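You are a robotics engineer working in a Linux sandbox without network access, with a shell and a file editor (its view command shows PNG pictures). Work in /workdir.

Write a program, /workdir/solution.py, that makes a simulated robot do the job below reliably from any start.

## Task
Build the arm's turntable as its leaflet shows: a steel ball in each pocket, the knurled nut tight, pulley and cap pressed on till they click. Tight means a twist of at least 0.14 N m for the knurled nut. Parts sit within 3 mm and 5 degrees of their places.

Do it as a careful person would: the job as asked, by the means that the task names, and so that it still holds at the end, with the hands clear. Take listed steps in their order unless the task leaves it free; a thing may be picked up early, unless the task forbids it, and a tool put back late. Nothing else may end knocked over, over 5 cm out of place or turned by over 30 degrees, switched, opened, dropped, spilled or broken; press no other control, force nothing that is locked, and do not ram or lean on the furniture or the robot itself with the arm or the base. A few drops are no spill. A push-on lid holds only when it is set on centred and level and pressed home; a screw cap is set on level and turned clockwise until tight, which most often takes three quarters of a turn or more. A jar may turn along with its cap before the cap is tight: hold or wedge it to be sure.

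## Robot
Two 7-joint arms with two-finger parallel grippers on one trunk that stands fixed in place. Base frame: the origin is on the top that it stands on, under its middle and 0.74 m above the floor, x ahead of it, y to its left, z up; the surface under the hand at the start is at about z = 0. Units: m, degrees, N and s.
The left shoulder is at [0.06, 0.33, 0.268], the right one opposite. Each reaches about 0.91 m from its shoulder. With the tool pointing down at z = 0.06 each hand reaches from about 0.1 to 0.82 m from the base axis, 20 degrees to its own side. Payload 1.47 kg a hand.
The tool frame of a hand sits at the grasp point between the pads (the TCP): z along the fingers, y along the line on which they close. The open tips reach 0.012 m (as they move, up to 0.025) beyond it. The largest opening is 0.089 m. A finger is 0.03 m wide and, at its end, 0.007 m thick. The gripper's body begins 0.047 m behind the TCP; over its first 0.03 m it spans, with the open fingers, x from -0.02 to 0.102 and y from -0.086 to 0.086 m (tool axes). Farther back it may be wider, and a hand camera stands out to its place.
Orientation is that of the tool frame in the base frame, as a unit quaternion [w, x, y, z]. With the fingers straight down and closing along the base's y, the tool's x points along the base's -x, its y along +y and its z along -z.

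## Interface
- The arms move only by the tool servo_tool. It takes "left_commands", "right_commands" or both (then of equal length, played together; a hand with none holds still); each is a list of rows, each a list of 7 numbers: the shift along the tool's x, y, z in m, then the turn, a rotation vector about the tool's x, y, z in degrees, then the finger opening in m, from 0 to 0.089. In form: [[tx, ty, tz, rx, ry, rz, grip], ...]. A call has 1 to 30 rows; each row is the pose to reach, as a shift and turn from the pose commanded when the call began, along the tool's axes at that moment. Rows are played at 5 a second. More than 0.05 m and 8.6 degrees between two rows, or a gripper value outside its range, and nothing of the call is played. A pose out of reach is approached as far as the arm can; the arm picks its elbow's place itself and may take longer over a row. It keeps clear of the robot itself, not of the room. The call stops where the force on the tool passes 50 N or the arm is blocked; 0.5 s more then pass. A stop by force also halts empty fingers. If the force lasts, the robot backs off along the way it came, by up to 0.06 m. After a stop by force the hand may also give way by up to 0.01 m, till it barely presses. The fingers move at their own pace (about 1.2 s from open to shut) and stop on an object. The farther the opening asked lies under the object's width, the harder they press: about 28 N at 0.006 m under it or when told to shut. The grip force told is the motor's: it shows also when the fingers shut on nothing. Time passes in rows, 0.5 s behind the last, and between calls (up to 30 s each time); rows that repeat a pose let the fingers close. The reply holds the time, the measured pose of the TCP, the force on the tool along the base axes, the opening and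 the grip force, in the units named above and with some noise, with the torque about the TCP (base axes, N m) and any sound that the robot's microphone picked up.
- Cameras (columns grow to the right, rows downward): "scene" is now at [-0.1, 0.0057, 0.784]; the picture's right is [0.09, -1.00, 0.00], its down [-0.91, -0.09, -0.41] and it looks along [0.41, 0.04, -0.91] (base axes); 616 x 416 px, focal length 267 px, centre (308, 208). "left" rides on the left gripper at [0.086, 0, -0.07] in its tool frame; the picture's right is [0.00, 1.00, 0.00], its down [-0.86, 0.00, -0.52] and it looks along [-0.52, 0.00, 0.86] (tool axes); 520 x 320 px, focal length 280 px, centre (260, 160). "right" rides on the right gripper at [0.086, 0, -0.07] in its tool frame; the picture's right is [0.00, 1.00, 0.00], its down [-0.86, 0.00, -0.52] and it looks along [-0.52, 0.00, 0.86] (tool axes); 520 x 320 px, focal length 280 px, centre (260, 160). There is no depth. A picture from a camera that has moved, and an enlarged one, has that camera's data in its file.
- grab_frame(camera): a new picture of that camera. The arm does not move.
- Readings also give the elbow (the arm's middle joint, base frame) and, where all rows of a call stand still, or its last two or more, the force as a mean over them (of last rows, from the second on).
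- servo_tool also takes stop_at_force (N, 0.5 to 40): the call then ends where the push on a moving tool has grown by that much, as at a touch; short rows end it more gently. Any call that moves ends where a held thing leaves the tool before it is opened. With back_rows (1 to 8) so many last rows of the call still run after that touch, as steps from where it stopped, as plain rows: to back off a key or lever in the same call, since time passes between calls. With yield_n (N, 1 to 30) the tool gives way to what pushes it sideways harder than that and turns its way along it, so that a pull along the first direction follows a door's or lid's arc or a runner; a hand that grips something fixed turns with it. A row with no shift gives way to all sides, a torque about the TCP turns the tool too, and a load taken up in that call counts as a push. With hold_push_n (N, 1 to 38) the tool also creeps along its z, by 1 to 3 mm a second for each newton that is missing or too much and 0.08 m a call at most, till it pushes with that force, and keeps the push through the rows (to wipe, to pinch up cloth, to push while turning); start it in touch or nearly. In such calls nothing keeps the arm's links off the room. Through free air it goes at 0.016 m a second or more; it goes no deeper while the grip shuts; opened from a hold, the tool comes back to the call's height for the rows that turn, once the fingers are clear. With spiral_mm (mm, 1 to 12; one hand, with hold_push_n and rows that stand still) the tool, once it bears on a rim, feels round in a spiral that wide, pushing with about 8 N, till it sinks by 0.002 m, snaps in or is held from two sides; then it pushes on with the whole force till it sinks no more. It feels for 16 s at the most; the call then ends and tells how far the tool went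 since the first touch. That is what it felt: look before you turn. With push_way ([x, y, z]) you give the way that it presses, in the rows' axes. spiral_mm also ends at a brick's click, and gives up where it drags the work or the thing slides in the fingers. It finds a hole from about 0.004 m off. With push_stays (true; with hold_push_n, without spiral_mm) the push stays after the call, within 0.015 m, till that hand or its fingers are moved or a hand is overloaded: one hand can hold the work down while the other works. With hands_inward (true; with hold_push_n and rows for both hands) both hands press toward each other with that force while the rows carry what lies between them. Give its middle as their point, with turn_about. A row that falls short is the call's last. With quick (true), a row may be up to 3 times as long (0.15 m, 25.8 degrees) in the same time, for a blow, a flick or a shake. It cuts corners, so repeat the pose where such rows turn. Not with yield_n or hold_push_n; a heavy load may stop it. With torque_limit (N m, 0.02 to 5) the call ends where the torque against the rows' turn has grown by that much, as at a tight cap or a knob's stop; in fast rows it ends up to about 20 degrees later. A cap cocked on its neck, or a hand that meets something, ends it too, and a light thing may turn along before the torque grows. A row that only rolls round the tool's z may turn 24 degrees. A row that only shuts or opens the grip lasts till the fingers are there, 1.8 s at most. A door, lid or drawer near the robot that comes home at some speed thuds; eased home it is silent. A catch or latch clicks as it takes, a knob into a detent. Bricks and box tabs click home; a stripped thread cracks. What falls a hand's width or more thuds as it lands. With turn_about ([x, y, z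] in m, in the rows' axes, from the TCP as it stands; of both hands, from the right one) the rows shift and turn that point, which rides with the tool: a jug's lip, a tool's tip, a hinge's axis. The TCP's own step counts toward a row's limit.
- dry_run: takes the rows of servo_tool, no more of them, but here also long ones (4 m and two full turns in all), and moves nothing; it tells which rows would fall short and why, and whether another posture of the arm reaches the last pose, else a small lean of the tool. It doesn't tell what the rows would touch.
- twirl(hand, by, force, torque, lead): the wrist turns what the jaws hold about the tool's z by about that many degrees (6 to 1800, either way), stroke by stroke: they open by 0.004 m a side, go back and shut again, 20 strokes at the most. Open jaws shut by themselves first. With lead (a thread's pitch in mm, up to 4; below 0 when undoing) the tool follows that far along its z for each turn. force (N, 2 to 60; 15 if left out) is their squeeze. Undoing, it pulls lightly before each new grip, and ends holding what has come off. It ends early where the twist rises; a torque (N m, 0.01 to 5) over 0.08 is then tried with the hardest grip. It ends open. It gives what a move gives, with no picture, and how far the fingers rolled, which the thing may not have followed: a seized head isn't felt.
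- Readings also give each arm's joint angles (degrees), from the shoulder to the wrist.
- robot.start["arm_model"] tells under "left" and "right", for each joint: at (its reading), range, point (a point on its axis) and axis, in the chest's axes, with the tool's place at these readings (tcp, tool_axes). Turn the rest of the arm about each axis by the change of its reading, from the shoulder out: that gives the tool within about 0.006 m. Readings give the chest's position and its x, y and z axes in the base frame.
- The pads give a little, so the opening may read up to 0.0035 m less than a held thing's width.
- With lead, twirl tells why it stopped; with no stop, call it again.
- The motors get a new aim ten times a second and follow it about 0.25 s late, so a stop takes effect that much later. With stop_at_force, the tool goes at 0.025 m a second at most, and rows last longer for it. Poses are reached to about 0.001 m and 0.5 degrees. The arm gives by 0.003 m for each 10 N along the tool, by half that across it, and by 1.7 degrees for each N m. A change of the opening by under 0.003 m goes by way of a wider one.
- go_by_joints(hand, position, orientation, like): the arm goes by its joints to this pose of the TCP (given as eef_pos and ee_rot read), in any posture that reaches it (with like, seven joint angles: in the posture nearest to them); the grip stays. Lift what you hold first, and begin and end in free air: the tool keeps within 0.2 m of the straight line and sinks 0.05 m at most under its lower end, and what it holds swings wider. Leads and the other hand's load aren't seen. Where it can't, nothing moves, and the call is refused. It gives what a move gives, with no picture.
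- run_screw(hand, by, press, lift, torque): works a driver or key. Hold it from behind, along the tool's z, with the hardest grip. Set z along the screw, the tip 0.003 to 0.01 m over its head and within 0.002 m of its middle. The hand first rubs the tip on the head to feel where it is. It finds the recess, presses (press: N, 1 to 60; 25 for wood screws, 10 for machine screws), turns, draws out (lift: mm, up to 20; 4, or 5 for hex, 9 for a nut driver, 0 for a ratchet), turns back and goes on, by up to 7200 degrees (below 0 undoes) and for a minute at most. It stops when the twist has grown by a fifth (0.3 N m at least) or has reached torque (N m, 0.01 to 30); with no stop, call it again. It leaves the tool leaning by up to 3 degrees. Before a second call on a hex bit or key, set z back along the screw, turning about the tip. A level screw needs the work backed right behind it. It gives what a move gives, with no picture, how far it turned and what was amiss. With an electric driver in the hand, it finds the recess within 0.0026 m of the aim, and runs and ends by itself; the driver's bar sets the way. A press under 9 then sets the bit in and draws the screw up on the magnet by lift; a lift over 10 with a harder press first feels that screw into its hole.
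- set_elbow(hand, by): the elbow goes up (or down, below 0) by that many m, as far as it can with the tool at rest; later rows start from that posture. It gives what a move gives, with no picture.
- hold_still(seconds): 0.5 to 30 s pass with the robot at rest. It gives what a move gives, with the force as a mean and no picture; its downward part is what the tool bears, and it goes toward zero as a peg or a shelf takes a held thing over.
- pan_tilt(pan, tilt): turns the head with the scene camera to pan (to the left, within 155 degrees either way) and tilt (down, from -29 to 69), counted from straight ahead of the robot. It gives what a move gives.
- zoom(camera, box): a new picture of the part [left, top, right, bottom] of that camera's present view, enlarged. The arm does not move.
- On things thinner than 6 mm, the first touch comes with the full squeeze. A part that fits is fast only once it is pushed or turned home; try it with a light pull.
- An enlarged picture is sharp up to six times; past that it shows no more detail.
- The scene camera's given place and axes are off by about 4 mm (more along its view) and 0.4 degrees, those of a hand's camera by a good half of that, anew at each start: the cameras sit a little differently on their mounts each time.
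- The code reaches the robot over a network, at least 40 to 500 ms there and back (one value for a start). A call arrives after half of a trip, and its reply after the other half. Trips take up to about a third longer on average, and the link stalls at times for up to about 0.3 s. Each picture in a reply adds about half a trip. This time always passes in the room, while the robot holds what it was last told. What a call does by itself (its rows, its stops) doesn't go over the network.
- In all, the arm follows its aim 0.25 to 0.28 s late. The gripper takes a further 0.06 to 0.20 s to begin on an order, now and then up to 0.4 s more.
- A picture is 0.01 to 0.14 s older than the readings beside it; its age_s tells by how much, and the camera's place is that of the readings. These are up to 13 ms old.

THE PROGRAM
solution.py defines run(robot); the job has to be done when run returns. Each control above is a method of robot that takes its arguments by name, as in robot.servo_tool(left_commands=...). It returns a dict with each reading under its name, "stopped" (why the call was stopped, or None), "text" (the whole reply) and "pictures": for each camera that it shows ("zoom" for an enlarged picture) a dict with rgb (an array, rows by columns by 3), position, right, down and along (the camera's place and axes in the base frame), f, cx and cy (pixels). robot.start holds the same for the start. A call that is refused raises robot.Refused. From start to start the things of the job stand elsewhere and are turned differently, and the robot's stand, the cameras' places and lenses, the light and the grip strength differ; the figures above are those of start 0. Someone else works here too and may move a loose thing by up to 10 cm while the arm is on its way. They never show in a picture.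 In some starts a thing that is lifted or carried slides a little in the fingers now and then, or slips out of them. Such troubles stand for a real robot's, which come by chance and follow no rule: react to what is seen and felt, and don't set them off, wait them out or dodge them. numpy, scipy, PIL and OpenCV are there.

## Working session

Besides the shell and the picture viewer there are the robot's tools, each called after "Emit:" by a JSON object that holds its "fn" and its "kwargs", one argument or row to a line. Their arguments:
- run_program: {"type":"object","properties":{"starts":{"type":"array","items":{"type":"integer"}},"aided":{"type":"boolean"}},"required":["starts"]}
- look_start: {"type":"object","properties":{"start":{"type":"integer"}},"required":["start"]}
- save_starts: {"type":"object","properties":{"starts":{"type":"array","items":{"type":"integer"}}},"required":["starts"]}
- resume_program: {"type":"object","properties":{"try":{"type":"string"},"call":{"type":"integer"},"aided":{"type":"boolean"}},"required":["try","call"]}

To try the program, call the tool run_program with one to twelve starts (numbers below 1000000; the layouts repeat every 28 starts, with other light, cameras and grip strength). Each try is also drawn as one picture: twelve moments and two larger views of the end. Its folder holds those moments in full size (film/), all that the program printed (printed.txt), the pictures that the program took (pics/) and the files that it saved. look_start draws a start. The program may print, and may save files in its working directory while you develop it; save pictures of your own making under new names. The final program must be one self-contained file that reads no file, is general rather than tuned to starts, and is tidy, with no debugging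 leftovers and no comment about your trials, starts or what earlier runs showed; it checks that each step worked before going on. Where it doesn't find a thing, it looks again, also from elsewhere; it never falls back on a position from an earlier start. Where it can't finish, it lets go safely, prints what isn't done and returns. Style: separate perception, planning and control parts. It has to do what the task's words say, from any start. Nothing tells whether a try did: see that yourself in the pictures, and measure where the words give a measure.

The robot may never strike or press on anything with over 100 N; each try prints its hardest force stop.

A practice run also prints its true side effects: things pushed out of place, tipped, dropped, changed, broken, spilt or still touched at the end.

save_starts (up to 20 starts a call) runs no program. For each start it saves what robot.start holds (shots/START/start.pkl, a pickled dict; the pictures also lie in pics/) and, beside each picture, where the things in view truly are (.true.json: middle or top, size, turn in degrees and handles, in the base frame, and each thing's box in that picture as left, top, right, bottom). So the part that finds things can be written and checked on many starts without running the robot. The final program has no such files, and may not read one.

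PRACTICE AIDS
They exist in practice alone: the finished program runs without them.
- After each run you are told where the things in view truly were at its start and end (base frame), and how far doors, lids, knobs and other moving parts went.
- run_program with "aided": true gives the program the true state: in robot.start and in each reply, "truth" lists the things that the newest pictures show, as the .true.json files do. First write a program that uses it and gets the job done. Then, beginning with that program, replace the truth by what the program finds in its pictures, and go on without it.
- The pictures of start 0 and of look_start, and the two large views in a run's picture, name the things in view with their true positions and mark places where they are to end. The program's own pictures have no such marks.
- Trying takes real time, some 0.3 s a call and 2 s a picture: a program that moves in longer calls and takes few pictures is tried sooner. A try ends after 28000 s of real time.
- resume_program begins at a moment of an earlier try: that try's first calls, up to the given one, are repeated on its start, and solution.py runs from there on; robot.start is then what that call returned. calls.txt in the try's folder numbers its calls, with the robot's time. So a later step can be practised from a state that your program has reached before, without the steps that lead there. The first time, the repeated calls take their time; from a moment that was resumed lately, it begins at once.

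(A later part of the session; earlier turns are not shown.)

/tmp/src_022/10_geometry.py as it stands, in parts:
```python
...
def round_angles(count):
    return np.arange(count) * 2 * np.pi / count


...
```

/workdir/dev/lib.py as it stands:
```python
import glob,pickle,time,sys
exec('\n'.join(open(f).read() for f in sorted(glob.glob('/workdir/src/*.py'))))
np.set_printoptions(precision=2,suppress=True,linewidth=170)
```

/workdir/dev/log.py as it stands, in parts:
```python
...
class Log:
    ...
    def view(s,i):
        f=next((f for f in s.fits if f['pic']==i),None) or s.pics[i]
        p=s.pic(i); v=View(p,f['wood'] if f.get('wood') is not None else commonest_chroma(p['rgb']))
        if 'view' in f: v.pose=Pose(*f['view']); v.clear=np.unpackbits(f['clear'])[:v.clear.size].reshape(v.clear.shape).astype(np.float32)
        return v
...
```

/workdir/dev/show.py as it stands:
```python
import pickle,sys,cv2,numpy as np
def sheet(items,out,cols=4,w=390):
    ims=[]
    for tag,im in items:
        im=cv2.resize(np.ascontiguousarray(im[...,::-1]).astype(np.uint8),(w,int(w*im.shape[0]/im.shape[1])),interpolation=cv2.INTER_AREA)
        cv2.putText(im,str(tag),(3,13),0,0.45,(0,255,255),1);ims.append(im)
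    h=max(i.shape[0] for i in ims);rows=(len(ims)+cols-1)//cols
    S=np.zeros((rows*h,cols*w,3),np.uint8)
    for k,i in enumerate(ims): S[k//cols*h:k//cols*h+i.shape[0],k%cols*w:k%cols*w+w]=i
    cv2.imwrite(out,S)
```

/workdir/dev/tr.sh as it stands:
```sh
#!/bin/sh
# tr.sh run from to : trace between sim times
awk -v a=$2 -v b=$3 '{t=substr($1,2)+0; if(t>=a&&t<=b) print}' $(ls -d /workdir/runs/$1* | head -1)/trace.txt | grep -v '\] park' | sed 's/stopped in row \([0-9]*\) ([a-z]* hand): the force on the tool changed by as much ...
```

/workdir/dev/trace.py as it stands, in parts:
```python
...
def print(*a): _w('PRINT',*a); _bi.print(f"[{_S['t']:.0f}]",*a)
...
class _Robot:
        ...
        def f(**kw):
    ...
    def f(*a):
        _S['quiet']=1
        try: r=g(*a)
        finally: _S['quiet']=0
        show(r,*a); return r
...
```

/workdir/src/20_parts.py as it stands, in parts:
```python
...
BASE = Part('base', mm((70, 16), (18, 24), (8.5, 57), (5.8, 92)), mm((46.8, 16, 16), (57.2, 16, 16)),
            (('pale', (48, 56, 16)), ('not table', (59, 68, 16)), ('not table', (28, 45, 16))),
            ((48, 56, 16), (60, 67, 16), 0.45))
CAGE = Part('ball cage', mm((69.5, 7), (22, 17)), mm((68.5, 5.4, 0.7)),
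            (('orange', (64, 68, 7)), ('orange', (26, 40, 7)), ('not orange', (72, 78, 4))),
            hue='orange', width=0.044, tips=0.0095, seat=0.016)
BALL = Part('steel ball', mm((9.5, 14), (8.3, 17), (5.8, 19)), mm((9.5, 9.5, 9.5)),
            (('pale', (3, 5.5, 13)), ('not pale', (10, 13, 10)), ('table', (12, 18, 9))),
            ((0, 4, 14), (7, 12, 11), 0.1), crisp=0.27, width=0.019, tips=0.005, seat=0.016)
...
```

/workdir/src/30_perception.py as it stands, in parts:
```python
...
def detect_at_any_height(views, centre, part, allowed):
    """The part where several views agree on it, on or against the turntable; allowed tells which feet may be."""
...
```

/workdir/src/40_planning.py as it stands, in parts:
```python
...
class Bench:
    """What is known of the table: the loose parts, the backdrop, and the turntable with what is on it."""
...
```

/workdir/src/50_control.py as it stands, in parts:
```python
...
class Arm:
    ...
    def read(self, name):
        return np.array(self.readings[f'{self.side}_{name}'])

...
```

```bash
cd /workdir; ls -l --time-style=full-iso runs/023*/trace.txt runs/023_start1/solution.py | cut -c24-; dmesg 2>/dev/null | tail -5; for d in runs/023*; do echo $d; grep PRINT $d/trace.txt | cut -c1-170; tail -n2 $d/printed.txt | cut -c1-200; done
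```

```text
t 89960 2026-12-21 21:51:28.741107400 +0000 runs/023_start1/solution.py
t 29747 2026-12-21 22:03:21.886297281 +0000 runs/023_start1/trace.txt
t 27831 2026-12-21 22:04:48.122300253 +0000 runs/023_start11/trace.txt
t 31202 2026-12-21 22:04:58.718300619 +0000 runs/023_start2/trace.txt
t 35198 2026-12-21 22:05:00.134300667 +0000 runs/023_start28/trace.txt
t 33954 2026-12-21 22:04:41.526300026 +0000 runs/023_start4/trace.txt
t 30653 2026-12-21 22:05:22.870301451 +0000 runs/023_start5/trace.txt
t 35440 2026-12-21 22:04:27.590299546 +0000 runs/023_start7/trace.txt
t 30832 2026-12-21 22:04:30.418299643 +0000 runs/023_start9/trace.txt
runs/023_start1
runs/023_start11
[302s c140] PRINT steel ball: the turntable was not where it had been
[378s c176] PRINT steel ball: the fingers did not close on it
[302] steel ball: the turntable was not where it had been
[378] steel ball: the fingers did not close on it
runs/023_start2
[100s c45] PRINT ball cage: the fingers did not close on it
[369s c172] PRINT steel ball: its outline does not show where it should
[100] ball cage: the fingers did not close on it
[369] steel ball: its outline does not show where it should
runs/023_start28
[72s c40] PRINT ball cage: the right arm refused: it found no way there; nothing moved
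[79s c44] PRINT ball cage: the right arm refused: it found no way there; nothing moved
[72] ball cage: the right arm refused: it found no way there; nothing moved
[79] ball cage: the right arm refused: it found no way there; nothing moved
runs/023_start4
[79s c40] PRINT ball cage: the right arm refused: it found no way there; nothing moved
[88s c44] PRINT ball cage: the right arm refused: it found no way there; nothing moved
[79] ball cage: the right arm refused: it found no way there; nothing moved
[88] ball cage: the right arm refused: it found no way there; nothing moved
runs/023_start5
runs/023_start7
runs/023_start9
```

```bash
cd /workdir; python3 - <<'EOF'
import sys,time,resource; sys.path.insert(0,'dev')
from log import *
L=Log('022_start10'); v=L.view(77); print('before MB',resource.getrusage(0).ru_maxrss/1e3)
b=Bench(np.array([.314,-.408,0])); b.mounted=[BASE,CAGE]; b.pockets=round_angles(10); b.filled[:8]=True
t=time.time(); detect_at_any_height([v]*3,b.turntable,BALL,partial(b.can_stray_to,BALL)); print('after MB',resource.getrusage(0).ru_maxrss/1e3,time.time()-t)
EOF
dev/tr.sh 023_start2 85 101 200 | grep -v ' pic '; echo; dev/tr.sh 023_start2 355 370 200 | grep -v ' pic '; echo; dev/tr.sh 023_start11 295 303 200 | grep -v ' pic '; dev/tr.sh 023_start11 360 379 200 | grep -v ' pic '
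```

```text
before MB 161.848
after MB 2276.42 14.120920658111572
[85s c36]   go_by r 0  [216.1,194.2,142.8] [165,0] F [-0.5,-0.4,0.2] o 88.7 0.1 
[87s c37]   servo r 1  [217.6,194,143.6] [165,0] F [0.8,0.7,0.6] o 54 0 
[87s c38]   detect [('cage',217,195,0.95)]
[87s c38]   fit ball cage at [216.5,195.7,0] shift [-0.5,0.2] support 1.68 err[1.5,-0.3,0] z0 tilt0
[87s c38]   plan_grasp ('right',[216.5,195.7,0],(165,0,[0,0,24.7],0.07,0))
[91s c39]   servo r 4  [215.8,196.1,68.7] [165,0] F [-0.3,-0.8,-0.7] o 54 0 
[91s c40]   fit ball cage at [215.4,195.9,0] shift [-1.1,0.2] support 1.47 err[0.4,-0.1,0] z0 tilt0
[91s c40]   triangulate [218.4,195.1,4.6] err[3.4,-0.9,4.6] z0 tilt0
[91s c40]   plan_grasp ('right',[218.4,195.1,4.6],(165,0,[0,0,24.7],0.05,0))
[94s c41]   servo r 2  [218,195.8,75.7] [165,0] F [0.2,-0.1,0] o 54 0 
[94s c42]   fit ball cage at [217.9,195.3,4.6] shift [-0.6,0.2] support 0.46 err[2.9,-0.7,4.6] z0 tilt0
[94s c42]   triangulate [218.8,195,5.8] err[3.8,-1,5.8] z0 tilt0
[98s c44]   servo r 10 {'stop_at_force': 3} [217.4,196.1,38.4] [165,0] F [0.4,-0.3,-0.2] o 54 0 
[100s c45]   servo r 1  [217.7,196.9,41.4] [165,0] F [0.5,-0.9,4.5] o 37 0.2 
[100s c45] PRINT ball cage: the fingers did not close on it
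[100s c45] clear_hands
[101s c46]   servo r 1  [217.7,196.8,41.3] [165,0] F [0.8,-0.8,0.2] o 44 0.1 

[363s c168]   go_by r 0  [250.2,-254.1,126.7] [-180,30] F [-0.1,0.8,-0.1] o 26.4 0.1 
[364s c169]   servo r 1  [250.1,-254.2,127.5] [-180,30] F [0.3,-0.2,-0.4] o 29.4 0 
[364s c170]   detect [('ring',250,-237,0.96),('ball',184,-256,0.92),('ball',234,-213,0.6)]
[364s c170]   fit steel ball at [180.5,-257,0] shift [-3,-1] support 0.09 err[-6.5,-1,0] z0 tilt0
[364s c170]   plan_grasp ('right',[180.5,-257,0],(180,30,[6.2,0,22.2],2.87,0.3))
[369s c171]   servo r 4  [203.3,-256.7,65.2] [-180,30] F [-0.8,1.1,-0.8] o 29.4 0 
[369s c172]   fit steel ball at [175.8,-256.8,0] shift [-4.7,0.2] support 0.17 err[-11.2,-0.8,0] z0 tilt0
[369s c172] PRINT steel ball: its outline does not show where it should
[369s c172] clear_hands

[297s c136]   servo r 9 {'stop_at_force': 12} [401,-341.4,64.1] [-105,0] F [-0.1,-0.2,-1.1] o 19.1 16.9 
[297s c136] fit_ball right
[302s c138]   servo r 14  [414.1,-436.8,102.4] [-150,-0] F [-0.5,-0.4,-0.4] o 19.1 15.7 
[302s c139]   fit ball cage at [361.2,-440.9,16] shift [-1.9,-2.8] support 0.19 err[4.2,-4.9,0] z0.016 tilt0
[302s c140]   detect [('cage',359,-436,0.79)]
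[302s c140] PRINT steel ball: the turntable was not where it had been
[302s c140] clear_hands
[371s c171]   go_by r 0  [274.6,-422.8,146.4] [-45,-12] F [-0.9,-0.5,0.1] o 26.9 0.1 
[372s c172]   servo r 1  [275,-422.9,146.5] [-45,-12] F [0.1,-0.2,0.8] o 29.1 0.1 
[373s c173]   servo r 4  [263.9,-411.7,76.7] [-45,-12] F [-0.1,-0.6,0.3] o 29.1 0 
[376s c175]   servo r 10 {'stop_at_force': 3} [259.1,-407.2,38.2] [-45,-12] F [0.3,-0.6,-0.2] o 29.1 0 
[378s c176]   servo r 1  [260,-407.2,39.4] [-45,-12] F [0.3,-0.8,3.6] o 13.7 3.6 
[378s c176] PRINT steel ball: the fingers did not close on it
[378s c176] clear_hands
[379s c177]   servo r 1  [258.9,-406.7,38.5] [-45,-12] F [-0.1,-0.2,0.2] o 21 0.2 
```

```bash
cd /workdir; cat > dev/refused.sh <<'EOF'
grep -h REFUSED "$@" | python3 -c "
import sys,re
for l in sys.stdin:
    l=re.sub(r'(-?\d+\.\d\d)\d+',r'\1',l); l=re.sub(r\"'orientation': \[[^\]]*\], \",'',l); print(l.strip().replace(', ',',').replace('REFUSED go_by_joints it found no way there; nothing moved','').replace(chr(39),'')[:300])
"
EOF
sh dev/refused.sh runs/023*/trace.txt; dev/tr.sh 023_start4 60 100 160 | grep -E 'plan_grasp|go_by'; echo; grep -E 'count_balls|stray|search_t|look_round|survey' runs/023_start{1,9}/trace.txt | cut -c10-120
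```

```text
[70s c38]  {hand: right,position: [0.20,0.22,0.14],like: [77.55,24.26,-3.00,99.11,1.47,56.65,103.99]} {left: [-30.2,-35.7,-3.5,128.6,-2.1,87.1,2.4],right: [26.7,-5.9,-5.2,113.9,-1.4,71.7,54.7]}
[72s c40]  {hand: right,position: [0.20,0.22,0.14],like: [77.55,24.26,-3.00,99.11,1.47,56.65,103.99]} {left: [-30.2,-35.7,-3.5,128.5,-2.1,87.1,2.4],right: [27.0,-26.1,-3.6,127.2,-1.5,78.8,1.7]}
[73s c42]  {hand: right,position: [0.20,0.22,0.14],like: [77.55,24.25,-3.00,99.12,1.47,56.64,73.99]} {left: [-30.2,-35.7,-3.5,128.6,-2.1,87.1,2.4],right: [27.1,-26.0,-3.6,127.0,-1.5,78.9,1.8]}
[79s c44]  {hand: right,position: [0.20,0.22,0.14],like: [77.55,24.25,-3.00,99.12,1.47,56.64,73.99]} {left: [-30.2,-35.7,-3.5,128.5,-2.1,87.1,2.4],right: [27.1,-26.0,-3.6,127.1,-1.5,78.8,1.8]}
[76s c38]  {hand: right,position: [0.16,0.19,0.14],like: [84.26,17.28,-6.16,109.46,2.28,53.36,121.99]} {left: [-23.9,-36.0,-7.8,128.3,-4.5,87.4,5.4],right: [21.4,-9.2,-0.6,118.9,1.8,70.4,60.5]}
[79s c40]  {hand: right,position: [0.16,0.19,0.14],like: [84.26,17.28,-6.16,109.46,2.28,53.36,121.99]} {left: [-23.9,-36.0,-7.8,128.3,-4.5,87.4,5.4],right: [28.5,-26.0,-4.9,126.9,-2.1,79.1,2.3]}
[80s c42]  {hand: right,position: [0.16,0.19,0.14],like: [84.26,17.28,-6.16,109.46,2.28,53.36,91.99]} {left: [-23.9,-36.0,-7.8,128.3,-4.5,87.4,5.3],right: [28.5,-26.0,-4.9,126.9,-2.1,79.1,2.3]}
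[88s c44]  {hand: right,position: [0.16,0.19,0.14],like: [84.26,17.28,-6.16,109.46,2.28,53.36,91.99]} {left: [-23.9,-36.0,-7.8,128.3,-4.5,87.4,5.4],right: [28.5,-26.0,-4.9,126.9,-2.1,79.1,2.3]}
[76s c37]   go_by r 0  [458.7,-171.4,276.3] [140,2] F [0.7,-0.5,-0.2] o 88.7 0.1 
[76s c38] REFUSED go_by_joints it found no way there; nothing moved {'hand': 'right','position': [0.1654971535031472,0.1931636739719091,0.1432102491615168],'ori
[79s c39]   go_by r 0  [379.8,-197.8,318.4] [-158,0] F [0,0.2,0.4] o 88.7 0 
[79s c40] REFUSED go_by_joints it found no way there; nothing moved {'hand': 'right','position': [0.1654971535031472,0.1931636739719091,0.1432102491615168],'ori
[80s c41]   plan_grasp ('left',[165.5,193.2,0],(105,21,[8.4,0,24.8],2.2,0))
[80s c41]   plan_grasp ('right',[165.5,193.2,0],(165,0,[0,0,24.7],1.45,0))
[80s c41]   plan_grasp ('right',[165.5,193.2,0],(165,0,[0,0,24.7],1.45,0))
[80s c42] REFUSED go_by_joints it found no way there; nothing moved {'hand': 'right','position': [0.16549715350314728,0.19316367397190892,0.14321024916151637],'
[88s c43]   go_by r 0  [379.8,-197.8,318.4] [-158,-0] F [-0.1,-0.4,-0.8] o 88.7 0 
[88s c44] REFUSED go_by_joints it found no way there; nothing moved {'hand': 'right','position': [0.16549715350314728,0.19316367397190892,0.14321024916151637],'
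[89s c45]   plan_grasp ('left',[165.5,193.2,0],(105,21,[8.4,0,24.8],2.2,0))
[89s c45]   plan_grasp ('right',[165.5,193.2,0],(105,0,[0,0,24.7],1.5,0))
[94s c46]   go_by r 0  [300,-500,349.7] [145,-0] F [-0.9,-0.2,-0.2] o 88.7 0.1 
[94s c46]   plan_grasp ('left',[165.5,193.2,0],(105,21,[8.4,0,24.8],2.2,0))
[98s c47]   go_by l 0  [175.9,154.2,137.1] [105,21] F [0.5,-0.3,0] o 88.7 0.1 
[100s c49]   plan_grasp ('left',[166,196.7,0],(105,21,[8.4,0,24.8],2.03,0))

start1/trace.txt:[44s c27] survey
start1/trace.txt:[111s c57]   count_balls (-15.5, '..........')
start1/trace.txt:[134s c70]   count_balls (-15.4, '.....?????')
start1/trace.txt:[167s c87]   count_balls (-15.8, '...??????.')
start1/trace.txt:[196s c104]   count_balls (-15.0, '..?????..o')
start1/trace.txt:[227s c120]   count_balls (-16.7, '..?????o.o')
start1/trace.txt:[263s c137]   count_balls (-14.9, '.????..o.o')
start1/trace.txt:[308s c157]   count_balls (-15.4, '.o...o.o.?')
start1/trace.txt:[339s c173]   count_balls (-14.6, '?oo.oo.o.?')
start1/trace.txt:[374s c190]   count_balls (-14.8, '.ooo..?o.o')
start1/trace.txt:[382s c194] search_turntable steel ball
start1/trace.txt:[394s c200]   count_balls (-15.0, '.ooooo.ooo')
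start1/trace.txt:[394s c200]   count_balls (-15.4, '.ooooo.ooo')
start1/trace.txt:[394s c200]   count_balls (-15.3, '.ooooo.ooo')
start1/trace.txt:[394s c200]   stray [347.1, 41.7, 35.6] err[-35.9, -15.3, 21.6] z0.014 tilt13
start1/trace.txt:[424s c209] search_turntable steel ball
start1/trace.txt:[437s c216]   count_balls (-15.5, '.ooooo.ooo')
start1/trace.txt:[437s c216]   count_balls (-15.6, '.ooooo.ooo')
start1/trace.txt:[437s c216]   count_balls (-15.7, '.ooooo.ooo')
start9/trace.txt:[41s c27] survey
start9/trace.txt:[103s c55]   count_balls (17.0, '..........')
start9/trace.txt:[126s c67]   count_balls (17.2, '....?????.')
start9/trace.txt:[157s c84]   count_balls (17.2, '...o..????')
start9/trace.txt:[186s c101]   count_balls (17.2, 'o..????...')
start9/trace.txt:[218s c118]   count_balls (18.3, 'o.o????...')
start9/trace.txt:[250s c134]   count_balls (16.0, '?.oo...???')
start9/trace.txt:[278s c150]   count_balls (16.7, '????..o.o.')
start9/trace.txt:[313s c166]   count_balls (17.6, 'o.o.??..o.')
start9/trace.txt:[344s c182]   count_balls (17.0, '??ooo.ooo?')
start9/trace.txt:[348s c185]   count_balls (17.1, '???oo.ooo?')
start9/trace.txt:[384s c203]   count_balls (17.2, 'o.????ooo.')
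start9/trace.txt:[390s c207] search_turntable steel ball
start9/trace.txt:[403s c213]   count_balls (17.1, 'o.oooooooo')
start9/trace.txt:[403s c213]   count_balls (17.1, 'o.oooooooo')
start9/trace.txt:[403s c213]   count_balls (17.2, 'o.oooooooo')
start9/trace.txt:[403s c213]   stray [323.4, -21.4, 34.9] err[-3.6, -41.4, 18.9] z0.016 tilt2
```

```bash
cd /workdir; dev/tr.sh 023_start11 255 303 170 | grep -vE ' pic |plan_gr' | tail -22; dev/tr.sh 023_start11 371 374 170 | grep -E 'fit|tria|detect'; ls runs/023_start2/pics | tail -14 | tr '\n' ' '; dev/tr.sh 023_start2 364 369 170 | grep ' pic '
```

```text
[277s c123]   servo r 10 {'stop_at_force': 3} [399.1,-338.3,30.9] [-75,-0] F [0.4,0.3,-0.3] o 18.8 16.8 TOUCH row 10
[278s c124]   servo r 1  [399.2,-338.3,30.8] [-75,-0] F [-0.5,-0.1,-1.1] o 25.4 0 
[280s c125]   servo r 4  [398.6,-337.5,81.5] [-75,-0] F [-0.5,-0.2,0.2] o 25.4 0.1 
[280s c125] grasp right steel ball
[283s c126]   servo r 3  [399,-336.3,133.6] [-75,0] F [0.2,-0.3,0.2] o 25.4 0 
[284s c127]   go_by r 0  [400,-338.1,140.4] [-75,0] F [0.2,0.4,-0.1] o 25.4 0 
[285s c128]   servo r 1  [400.1,-338.1,140.4] [-75,0] F [0,0,0] o 28.5 0.1 
[285s c129]   detect [('ball',401,-341,1),('spacer',339,-322,0.99)]
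[285s c129]   fit steel ball at [400.4,-341.1,0] shift [-0.6,0] support 0.61 err[0.4,-1.1,1] z-0.001 tilt5
[288s c130]   go_by r 0  [400.7,-341.4,140] [-105,0] F [-0.1,0.2,0.6] o 28.5 0 
[290s c131]   servo r 4  [399.4,-339.7,70.3] [-105,0] F [-0.2,-0.2,0.1] o 28.5 0 
[290s c132]   fit steel ball at [400.2,-341.2,0] shift [-0.2,-0.1] support 1.15 err[0.2,-1.2,1] z-0.001 tilt5
[290s c132]   triangulate [400.3,-340.8,0.7] err[0.3,-0.8,1.7] z-0.001 tilt5
[293s c134]   servo r 11 {'stop_at_force': 3} [401.1,-340.8,29] [-105,0] F [-0.5,-0.3,-1.3] o 28.5 0 
[294s c135]   servo r 1  [401,-340.8,28.8] [-105,0] F [-0.1,0.1,-0.2] o 19.1 16.2 
[297s c136]   servo r 9 {'stop_at_force': 12} [401,-341.4,64.1] [-105,0] F [-0.1,-0.2,-1.1] o 19.1 16.9 
[297s c136] fit_ball right
[302s c138]   servo r 14  [414.1,-436.8,102.4] [-150,-0] F [-0.5,-0.4,-0.4] o 19.1 15.7 
[302s c139]   fit ball cage at [361.2,-440.9,16] shift [-1.9,-2.8] support 0.19 err[4.2,-4.9,0] z0.016 tilt0
[302s c140]   detect [('cage',359,-436,0.79)]
[302s c140] PRINT steel ball: the turntable was not where it had been
[302s c140] clear_hands
212_zoom.json 212_zoom.png 214_zoom.json 214_zoom.png 222_zoom.json 222_zoom.png 225_zoom.json 225_zoom.png 233_zoom.json 233_zoom.png 236_zoom.json 236_zoom.png 244_zoom.json 244_zoom.png [364s c170]   pic 47 {'camera': 'right','box': [136,26,382,178]}
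[369s c172]   pic 48 {'camera': 'right','box': [197,106,322,183]}
```

```bash
cd /workdir; dev/tr.sh 023_start11 190 276 190 | grep -vE ' pic |plan_gr|go_by' | tail -42; grep -A0 -E ' pic 4[78] ' runs/023_start2/trace.txt | head -0; ls runs/023_start2/pics | grep png | sed -n '49,56p' | tr '\n' ' '
```

```text
[190s c90]   servo r 2  [369.7,-429.5,133] [-135,0] F [0,0.1,0.2] o 23.7 0.1 
[201s c96]   count_balls (1.6,'..o.......')
[201s c96]   count_balls (1.6,'..o.......')
[201s c96]   count_balls (1.5,'..o.......')
[201s c96]   stray [359.2,-433.1,28.7] err[-16.8,-46.1,12.7] z0.016 tilt1
[201s c96] put_right steel ball
[201s c96] grasp right steel ball
[219s c98]   servo r 1  [358.5,-433.2,168.9] [-90,-0] F [-0.3,-0.8,-0.3] o 28.7 0 
[220s c99]   servo r 4  [359.3,-432.7,98.6] [-90,-0] F [0.2,-0.8,-0.8] o 28.7 0 
[224s c101]   servo r 11 {'stop_at_force': 3} [358.8,-431.9,57.9] [-90,-0] F [-0.6,0.3,0.4] o 28.7 0.1 TOUCH row 11
[225s c102]   servo r 1  [360.2,-432.2,58.7] [-90,-0] F [3.3,-0.2,0.3] o 16.7 14.2 
[225s c102] clear_hands
[226s c103]   servo r 21 {'stop_at_force': 12} [356.6,-431.2,62.1] [-90,-0] F [-2.9,1.4,4.4] o 16.7 14.4 TOUCH row 4
[228s c104]   servo r 1  [356.6,-431.2,62.1] [-90,-0] F [-0.8,0.2,0.6] o 23.8 0 
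[229s c105]   servo r 3  [359,-430.1,109.7] [-90,-0] F [0,-0.5,-0.6] o 23.8 0.2 
[229s c105] search_turntable steel ball
[230s c106]   servo r 2  [359.7,-429.3,131.8] [-90,0] F [0.7,-0.5,-0.1] o 23.8 0.2 
[243s c112]   count_balls (2.1,'..ooooo...')
[243s c112]   count_balls (1.9,'..o.......')
[243s c112]   count_balls (1.8,'..o.......')
[243s c112]   stray [368.2,-387,17.4] err[-2.8,-1,2.4] z0.015 tilt2
[243s c112] put_right steel ball
[243s c112] grasp right steel ball
[259s c114]   servo r 1  [368.3,-386.8,156.5] [-45,-0] F [-0.4,-0.2,0.4] o 29.1 0 
[260s c115]   servo r 4  [367.6,-387.4,84.4] [-45,-0] F [-0.2,0.1,0] o 29.1 0.1 
[263s c117]   servo r 10 {'stop_at_force': 3} [368.5,-385.3,47.2] [-45,0] F [-1,0.8,1.3] o 29.1 0.1 TOUCH row 10
[265s c118]   servo r 1  [368.7,-385.3,47.4] [-45,0] F [-0.2,0,0.1] o 18.8 16.6 
[265s c118] clear_hands
[270s c119]   servo r 24 {'stop_at_force': 12} [367.7,-386.2,142] [-45,0] F [0.8,0.4,-0.8] o 18.8 16.9 
[270s c119] set_down right
[274s c122]   servo r 12  [399.1,-338.2,64.5] [-75,-0] F [-0.1,0.7,-0.7] o 18.8 16.4 
188_zoom.png 195_zoom.png 203_zoom.png 205_zoom.png 212_zoom.png 214_zoom.png 222_zoom.png 225_zoom.png 
```

```bash
cd /workdir; dev/tr.sh 023_start11 105 190 190 | grep -vE ' pic |plan_gr|go_by|servo' | tail -32; dev/tr.sh 023_start11 150 190 190 | grep -E 'servo'; python3 - <<'EOF'
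import glob,sys,cv2
sys.path.insert(0,'dev')
from show import sheet
def pics(run): return [f for f in sorted(glob.glob(f'runs/{run}/pics/*.png')) if not f.split('/')[-1].startswith('000')]
import re
A=pics('023_start2'); B=pics('023_start11')
T=open('runs/023_start11/trace.txt').read()
ids=[int(m) for m in re.findall(r'\[(?:1[6-9]\d|2[0-4]\d)s c\d+\]   pic (\d+)',T)]; print(ids)
sheet([(f'2:{i}',cv2.imread(A[i])[...,::-1]) for i in (47,48)]+[(f'11:{i}',cv2.imread(B[i])[...,::-1]) for i in ids[:10]],'m.png',cols=4,w=375)
EOF
```

```text
[105s c48] bring_over_spindle right
[110s c51]   fit base at [363,-437.8,0] shift [-0.2,0.2] support 0.79 err[0,-0.8,0] z0 tilt0
[113s c53]   fit ball cage at [362.2,-436.9,106.5] shift [-0,-0.2] support 1.4 err[-0.8,-0.9,-0.5] z0.107 tilt0
[113s c53]   inspect_grip ([7.6,0.2,26],'was',[7.6,0.4,26])
[113s c53] seat_part right 
[122s c57]   fit ball cage at [363.6,-437.4,16] shift [0.5,0.3] support 1.6 err[0.6,-0.4,0] z0.016 tilt0
[122s c57]   count_balls (1.5,'??........')
[122s c57] grasp right steel ball
[128s c60]   detect [('spacer',339,-323,0.99),('ball',384,-300,0.99)]
[128s c60]   fit steel ball at [383,-300,0] shift [-0.5,-0.5] support 0.61 err[1,-1,0] z0 tilt0
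[132s c63]   fit steel ball at [383,-300,0] shift [0.1,0.1] support 1.16 err[1,-1,0] z0 tilt0
[132s c63]   triangulate [383,-300.1,-0.2] err[1,-1.1,-0.2] z0 tilt0
[140s c67] fit_ball right
[144s c70]   fit ball cage at [363.4,-438.5,16] shift [0.3,-0.7] support 1.59 err[0.4,-1.5,0] z0.016 tilt0
[144s c70]   count_balls (1,'....?????.')
[150s c74] search_turntable steel ball
[162s c80]   count_balls (1.5,'..o.......')
[162s c80]   count_balls (1.3,'..o.......')
[162s c80]   count_balls (1.2,'..o.......')
[162s c80]   stray [369.9,-431,31.7] err[-8.1,-43,15.7] z0.016 tilt0
[162s c80] put_right steel ball
[162s c80] grasp right steel ball
[184s c86] clear_hands
[188s c89] search_turntable steel ball
[150s c74]   servo r 6  [377.3,-388.5,138.3] [-120,-0] F [-0.7,0.4,-0.5] o 26.4 0 
[178s c82]   servo r 1  [370,-430.4,173.3] [-135,-0] F [0.2,0,-0.5] o 29.2 0 
[180s c83]   servo r 4  [368.1,-432.7,102.2] [-135,-0] F [-0.6,-0.3,0.3] o 29.2 0.1 
[182s c85]   servo r 11 {'stop_at_force': 3} [370.4,-430.6,61.6] [-135,-0] F [0.5,-0.1,-0.8] o 29.2 0.1 
[184s c86]   servo r 1  [369.8,-429.9,61.7] [-135,0] F [0,0.2,-0.1] o 16.9 14.1 
[186s c87]   servo r 20 {'stop_at_force': 12} [368,-429.2,64.5] [-135,0] F [-4.5,4.2,6] o 16.9 13.8 TOUCH row 3
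[187s c88]   servo r 1  [368.1,-429.3,64.5] [-135,0] F [0.8,0.3,0.2] o 23.7 0.1 
[188s c89]   servo r 3  [369.6,-429.4,114.1] [-135,0] F [0.1,1.5,0.1] o 23.7 0.1 
[190s c90]   servo r 2  [369.7,-429.5,133] [-135,0] F [0,0.1,0.2] o 23.7 0.1 
[30, 31, 32, 33, 34, 35, 36]
```

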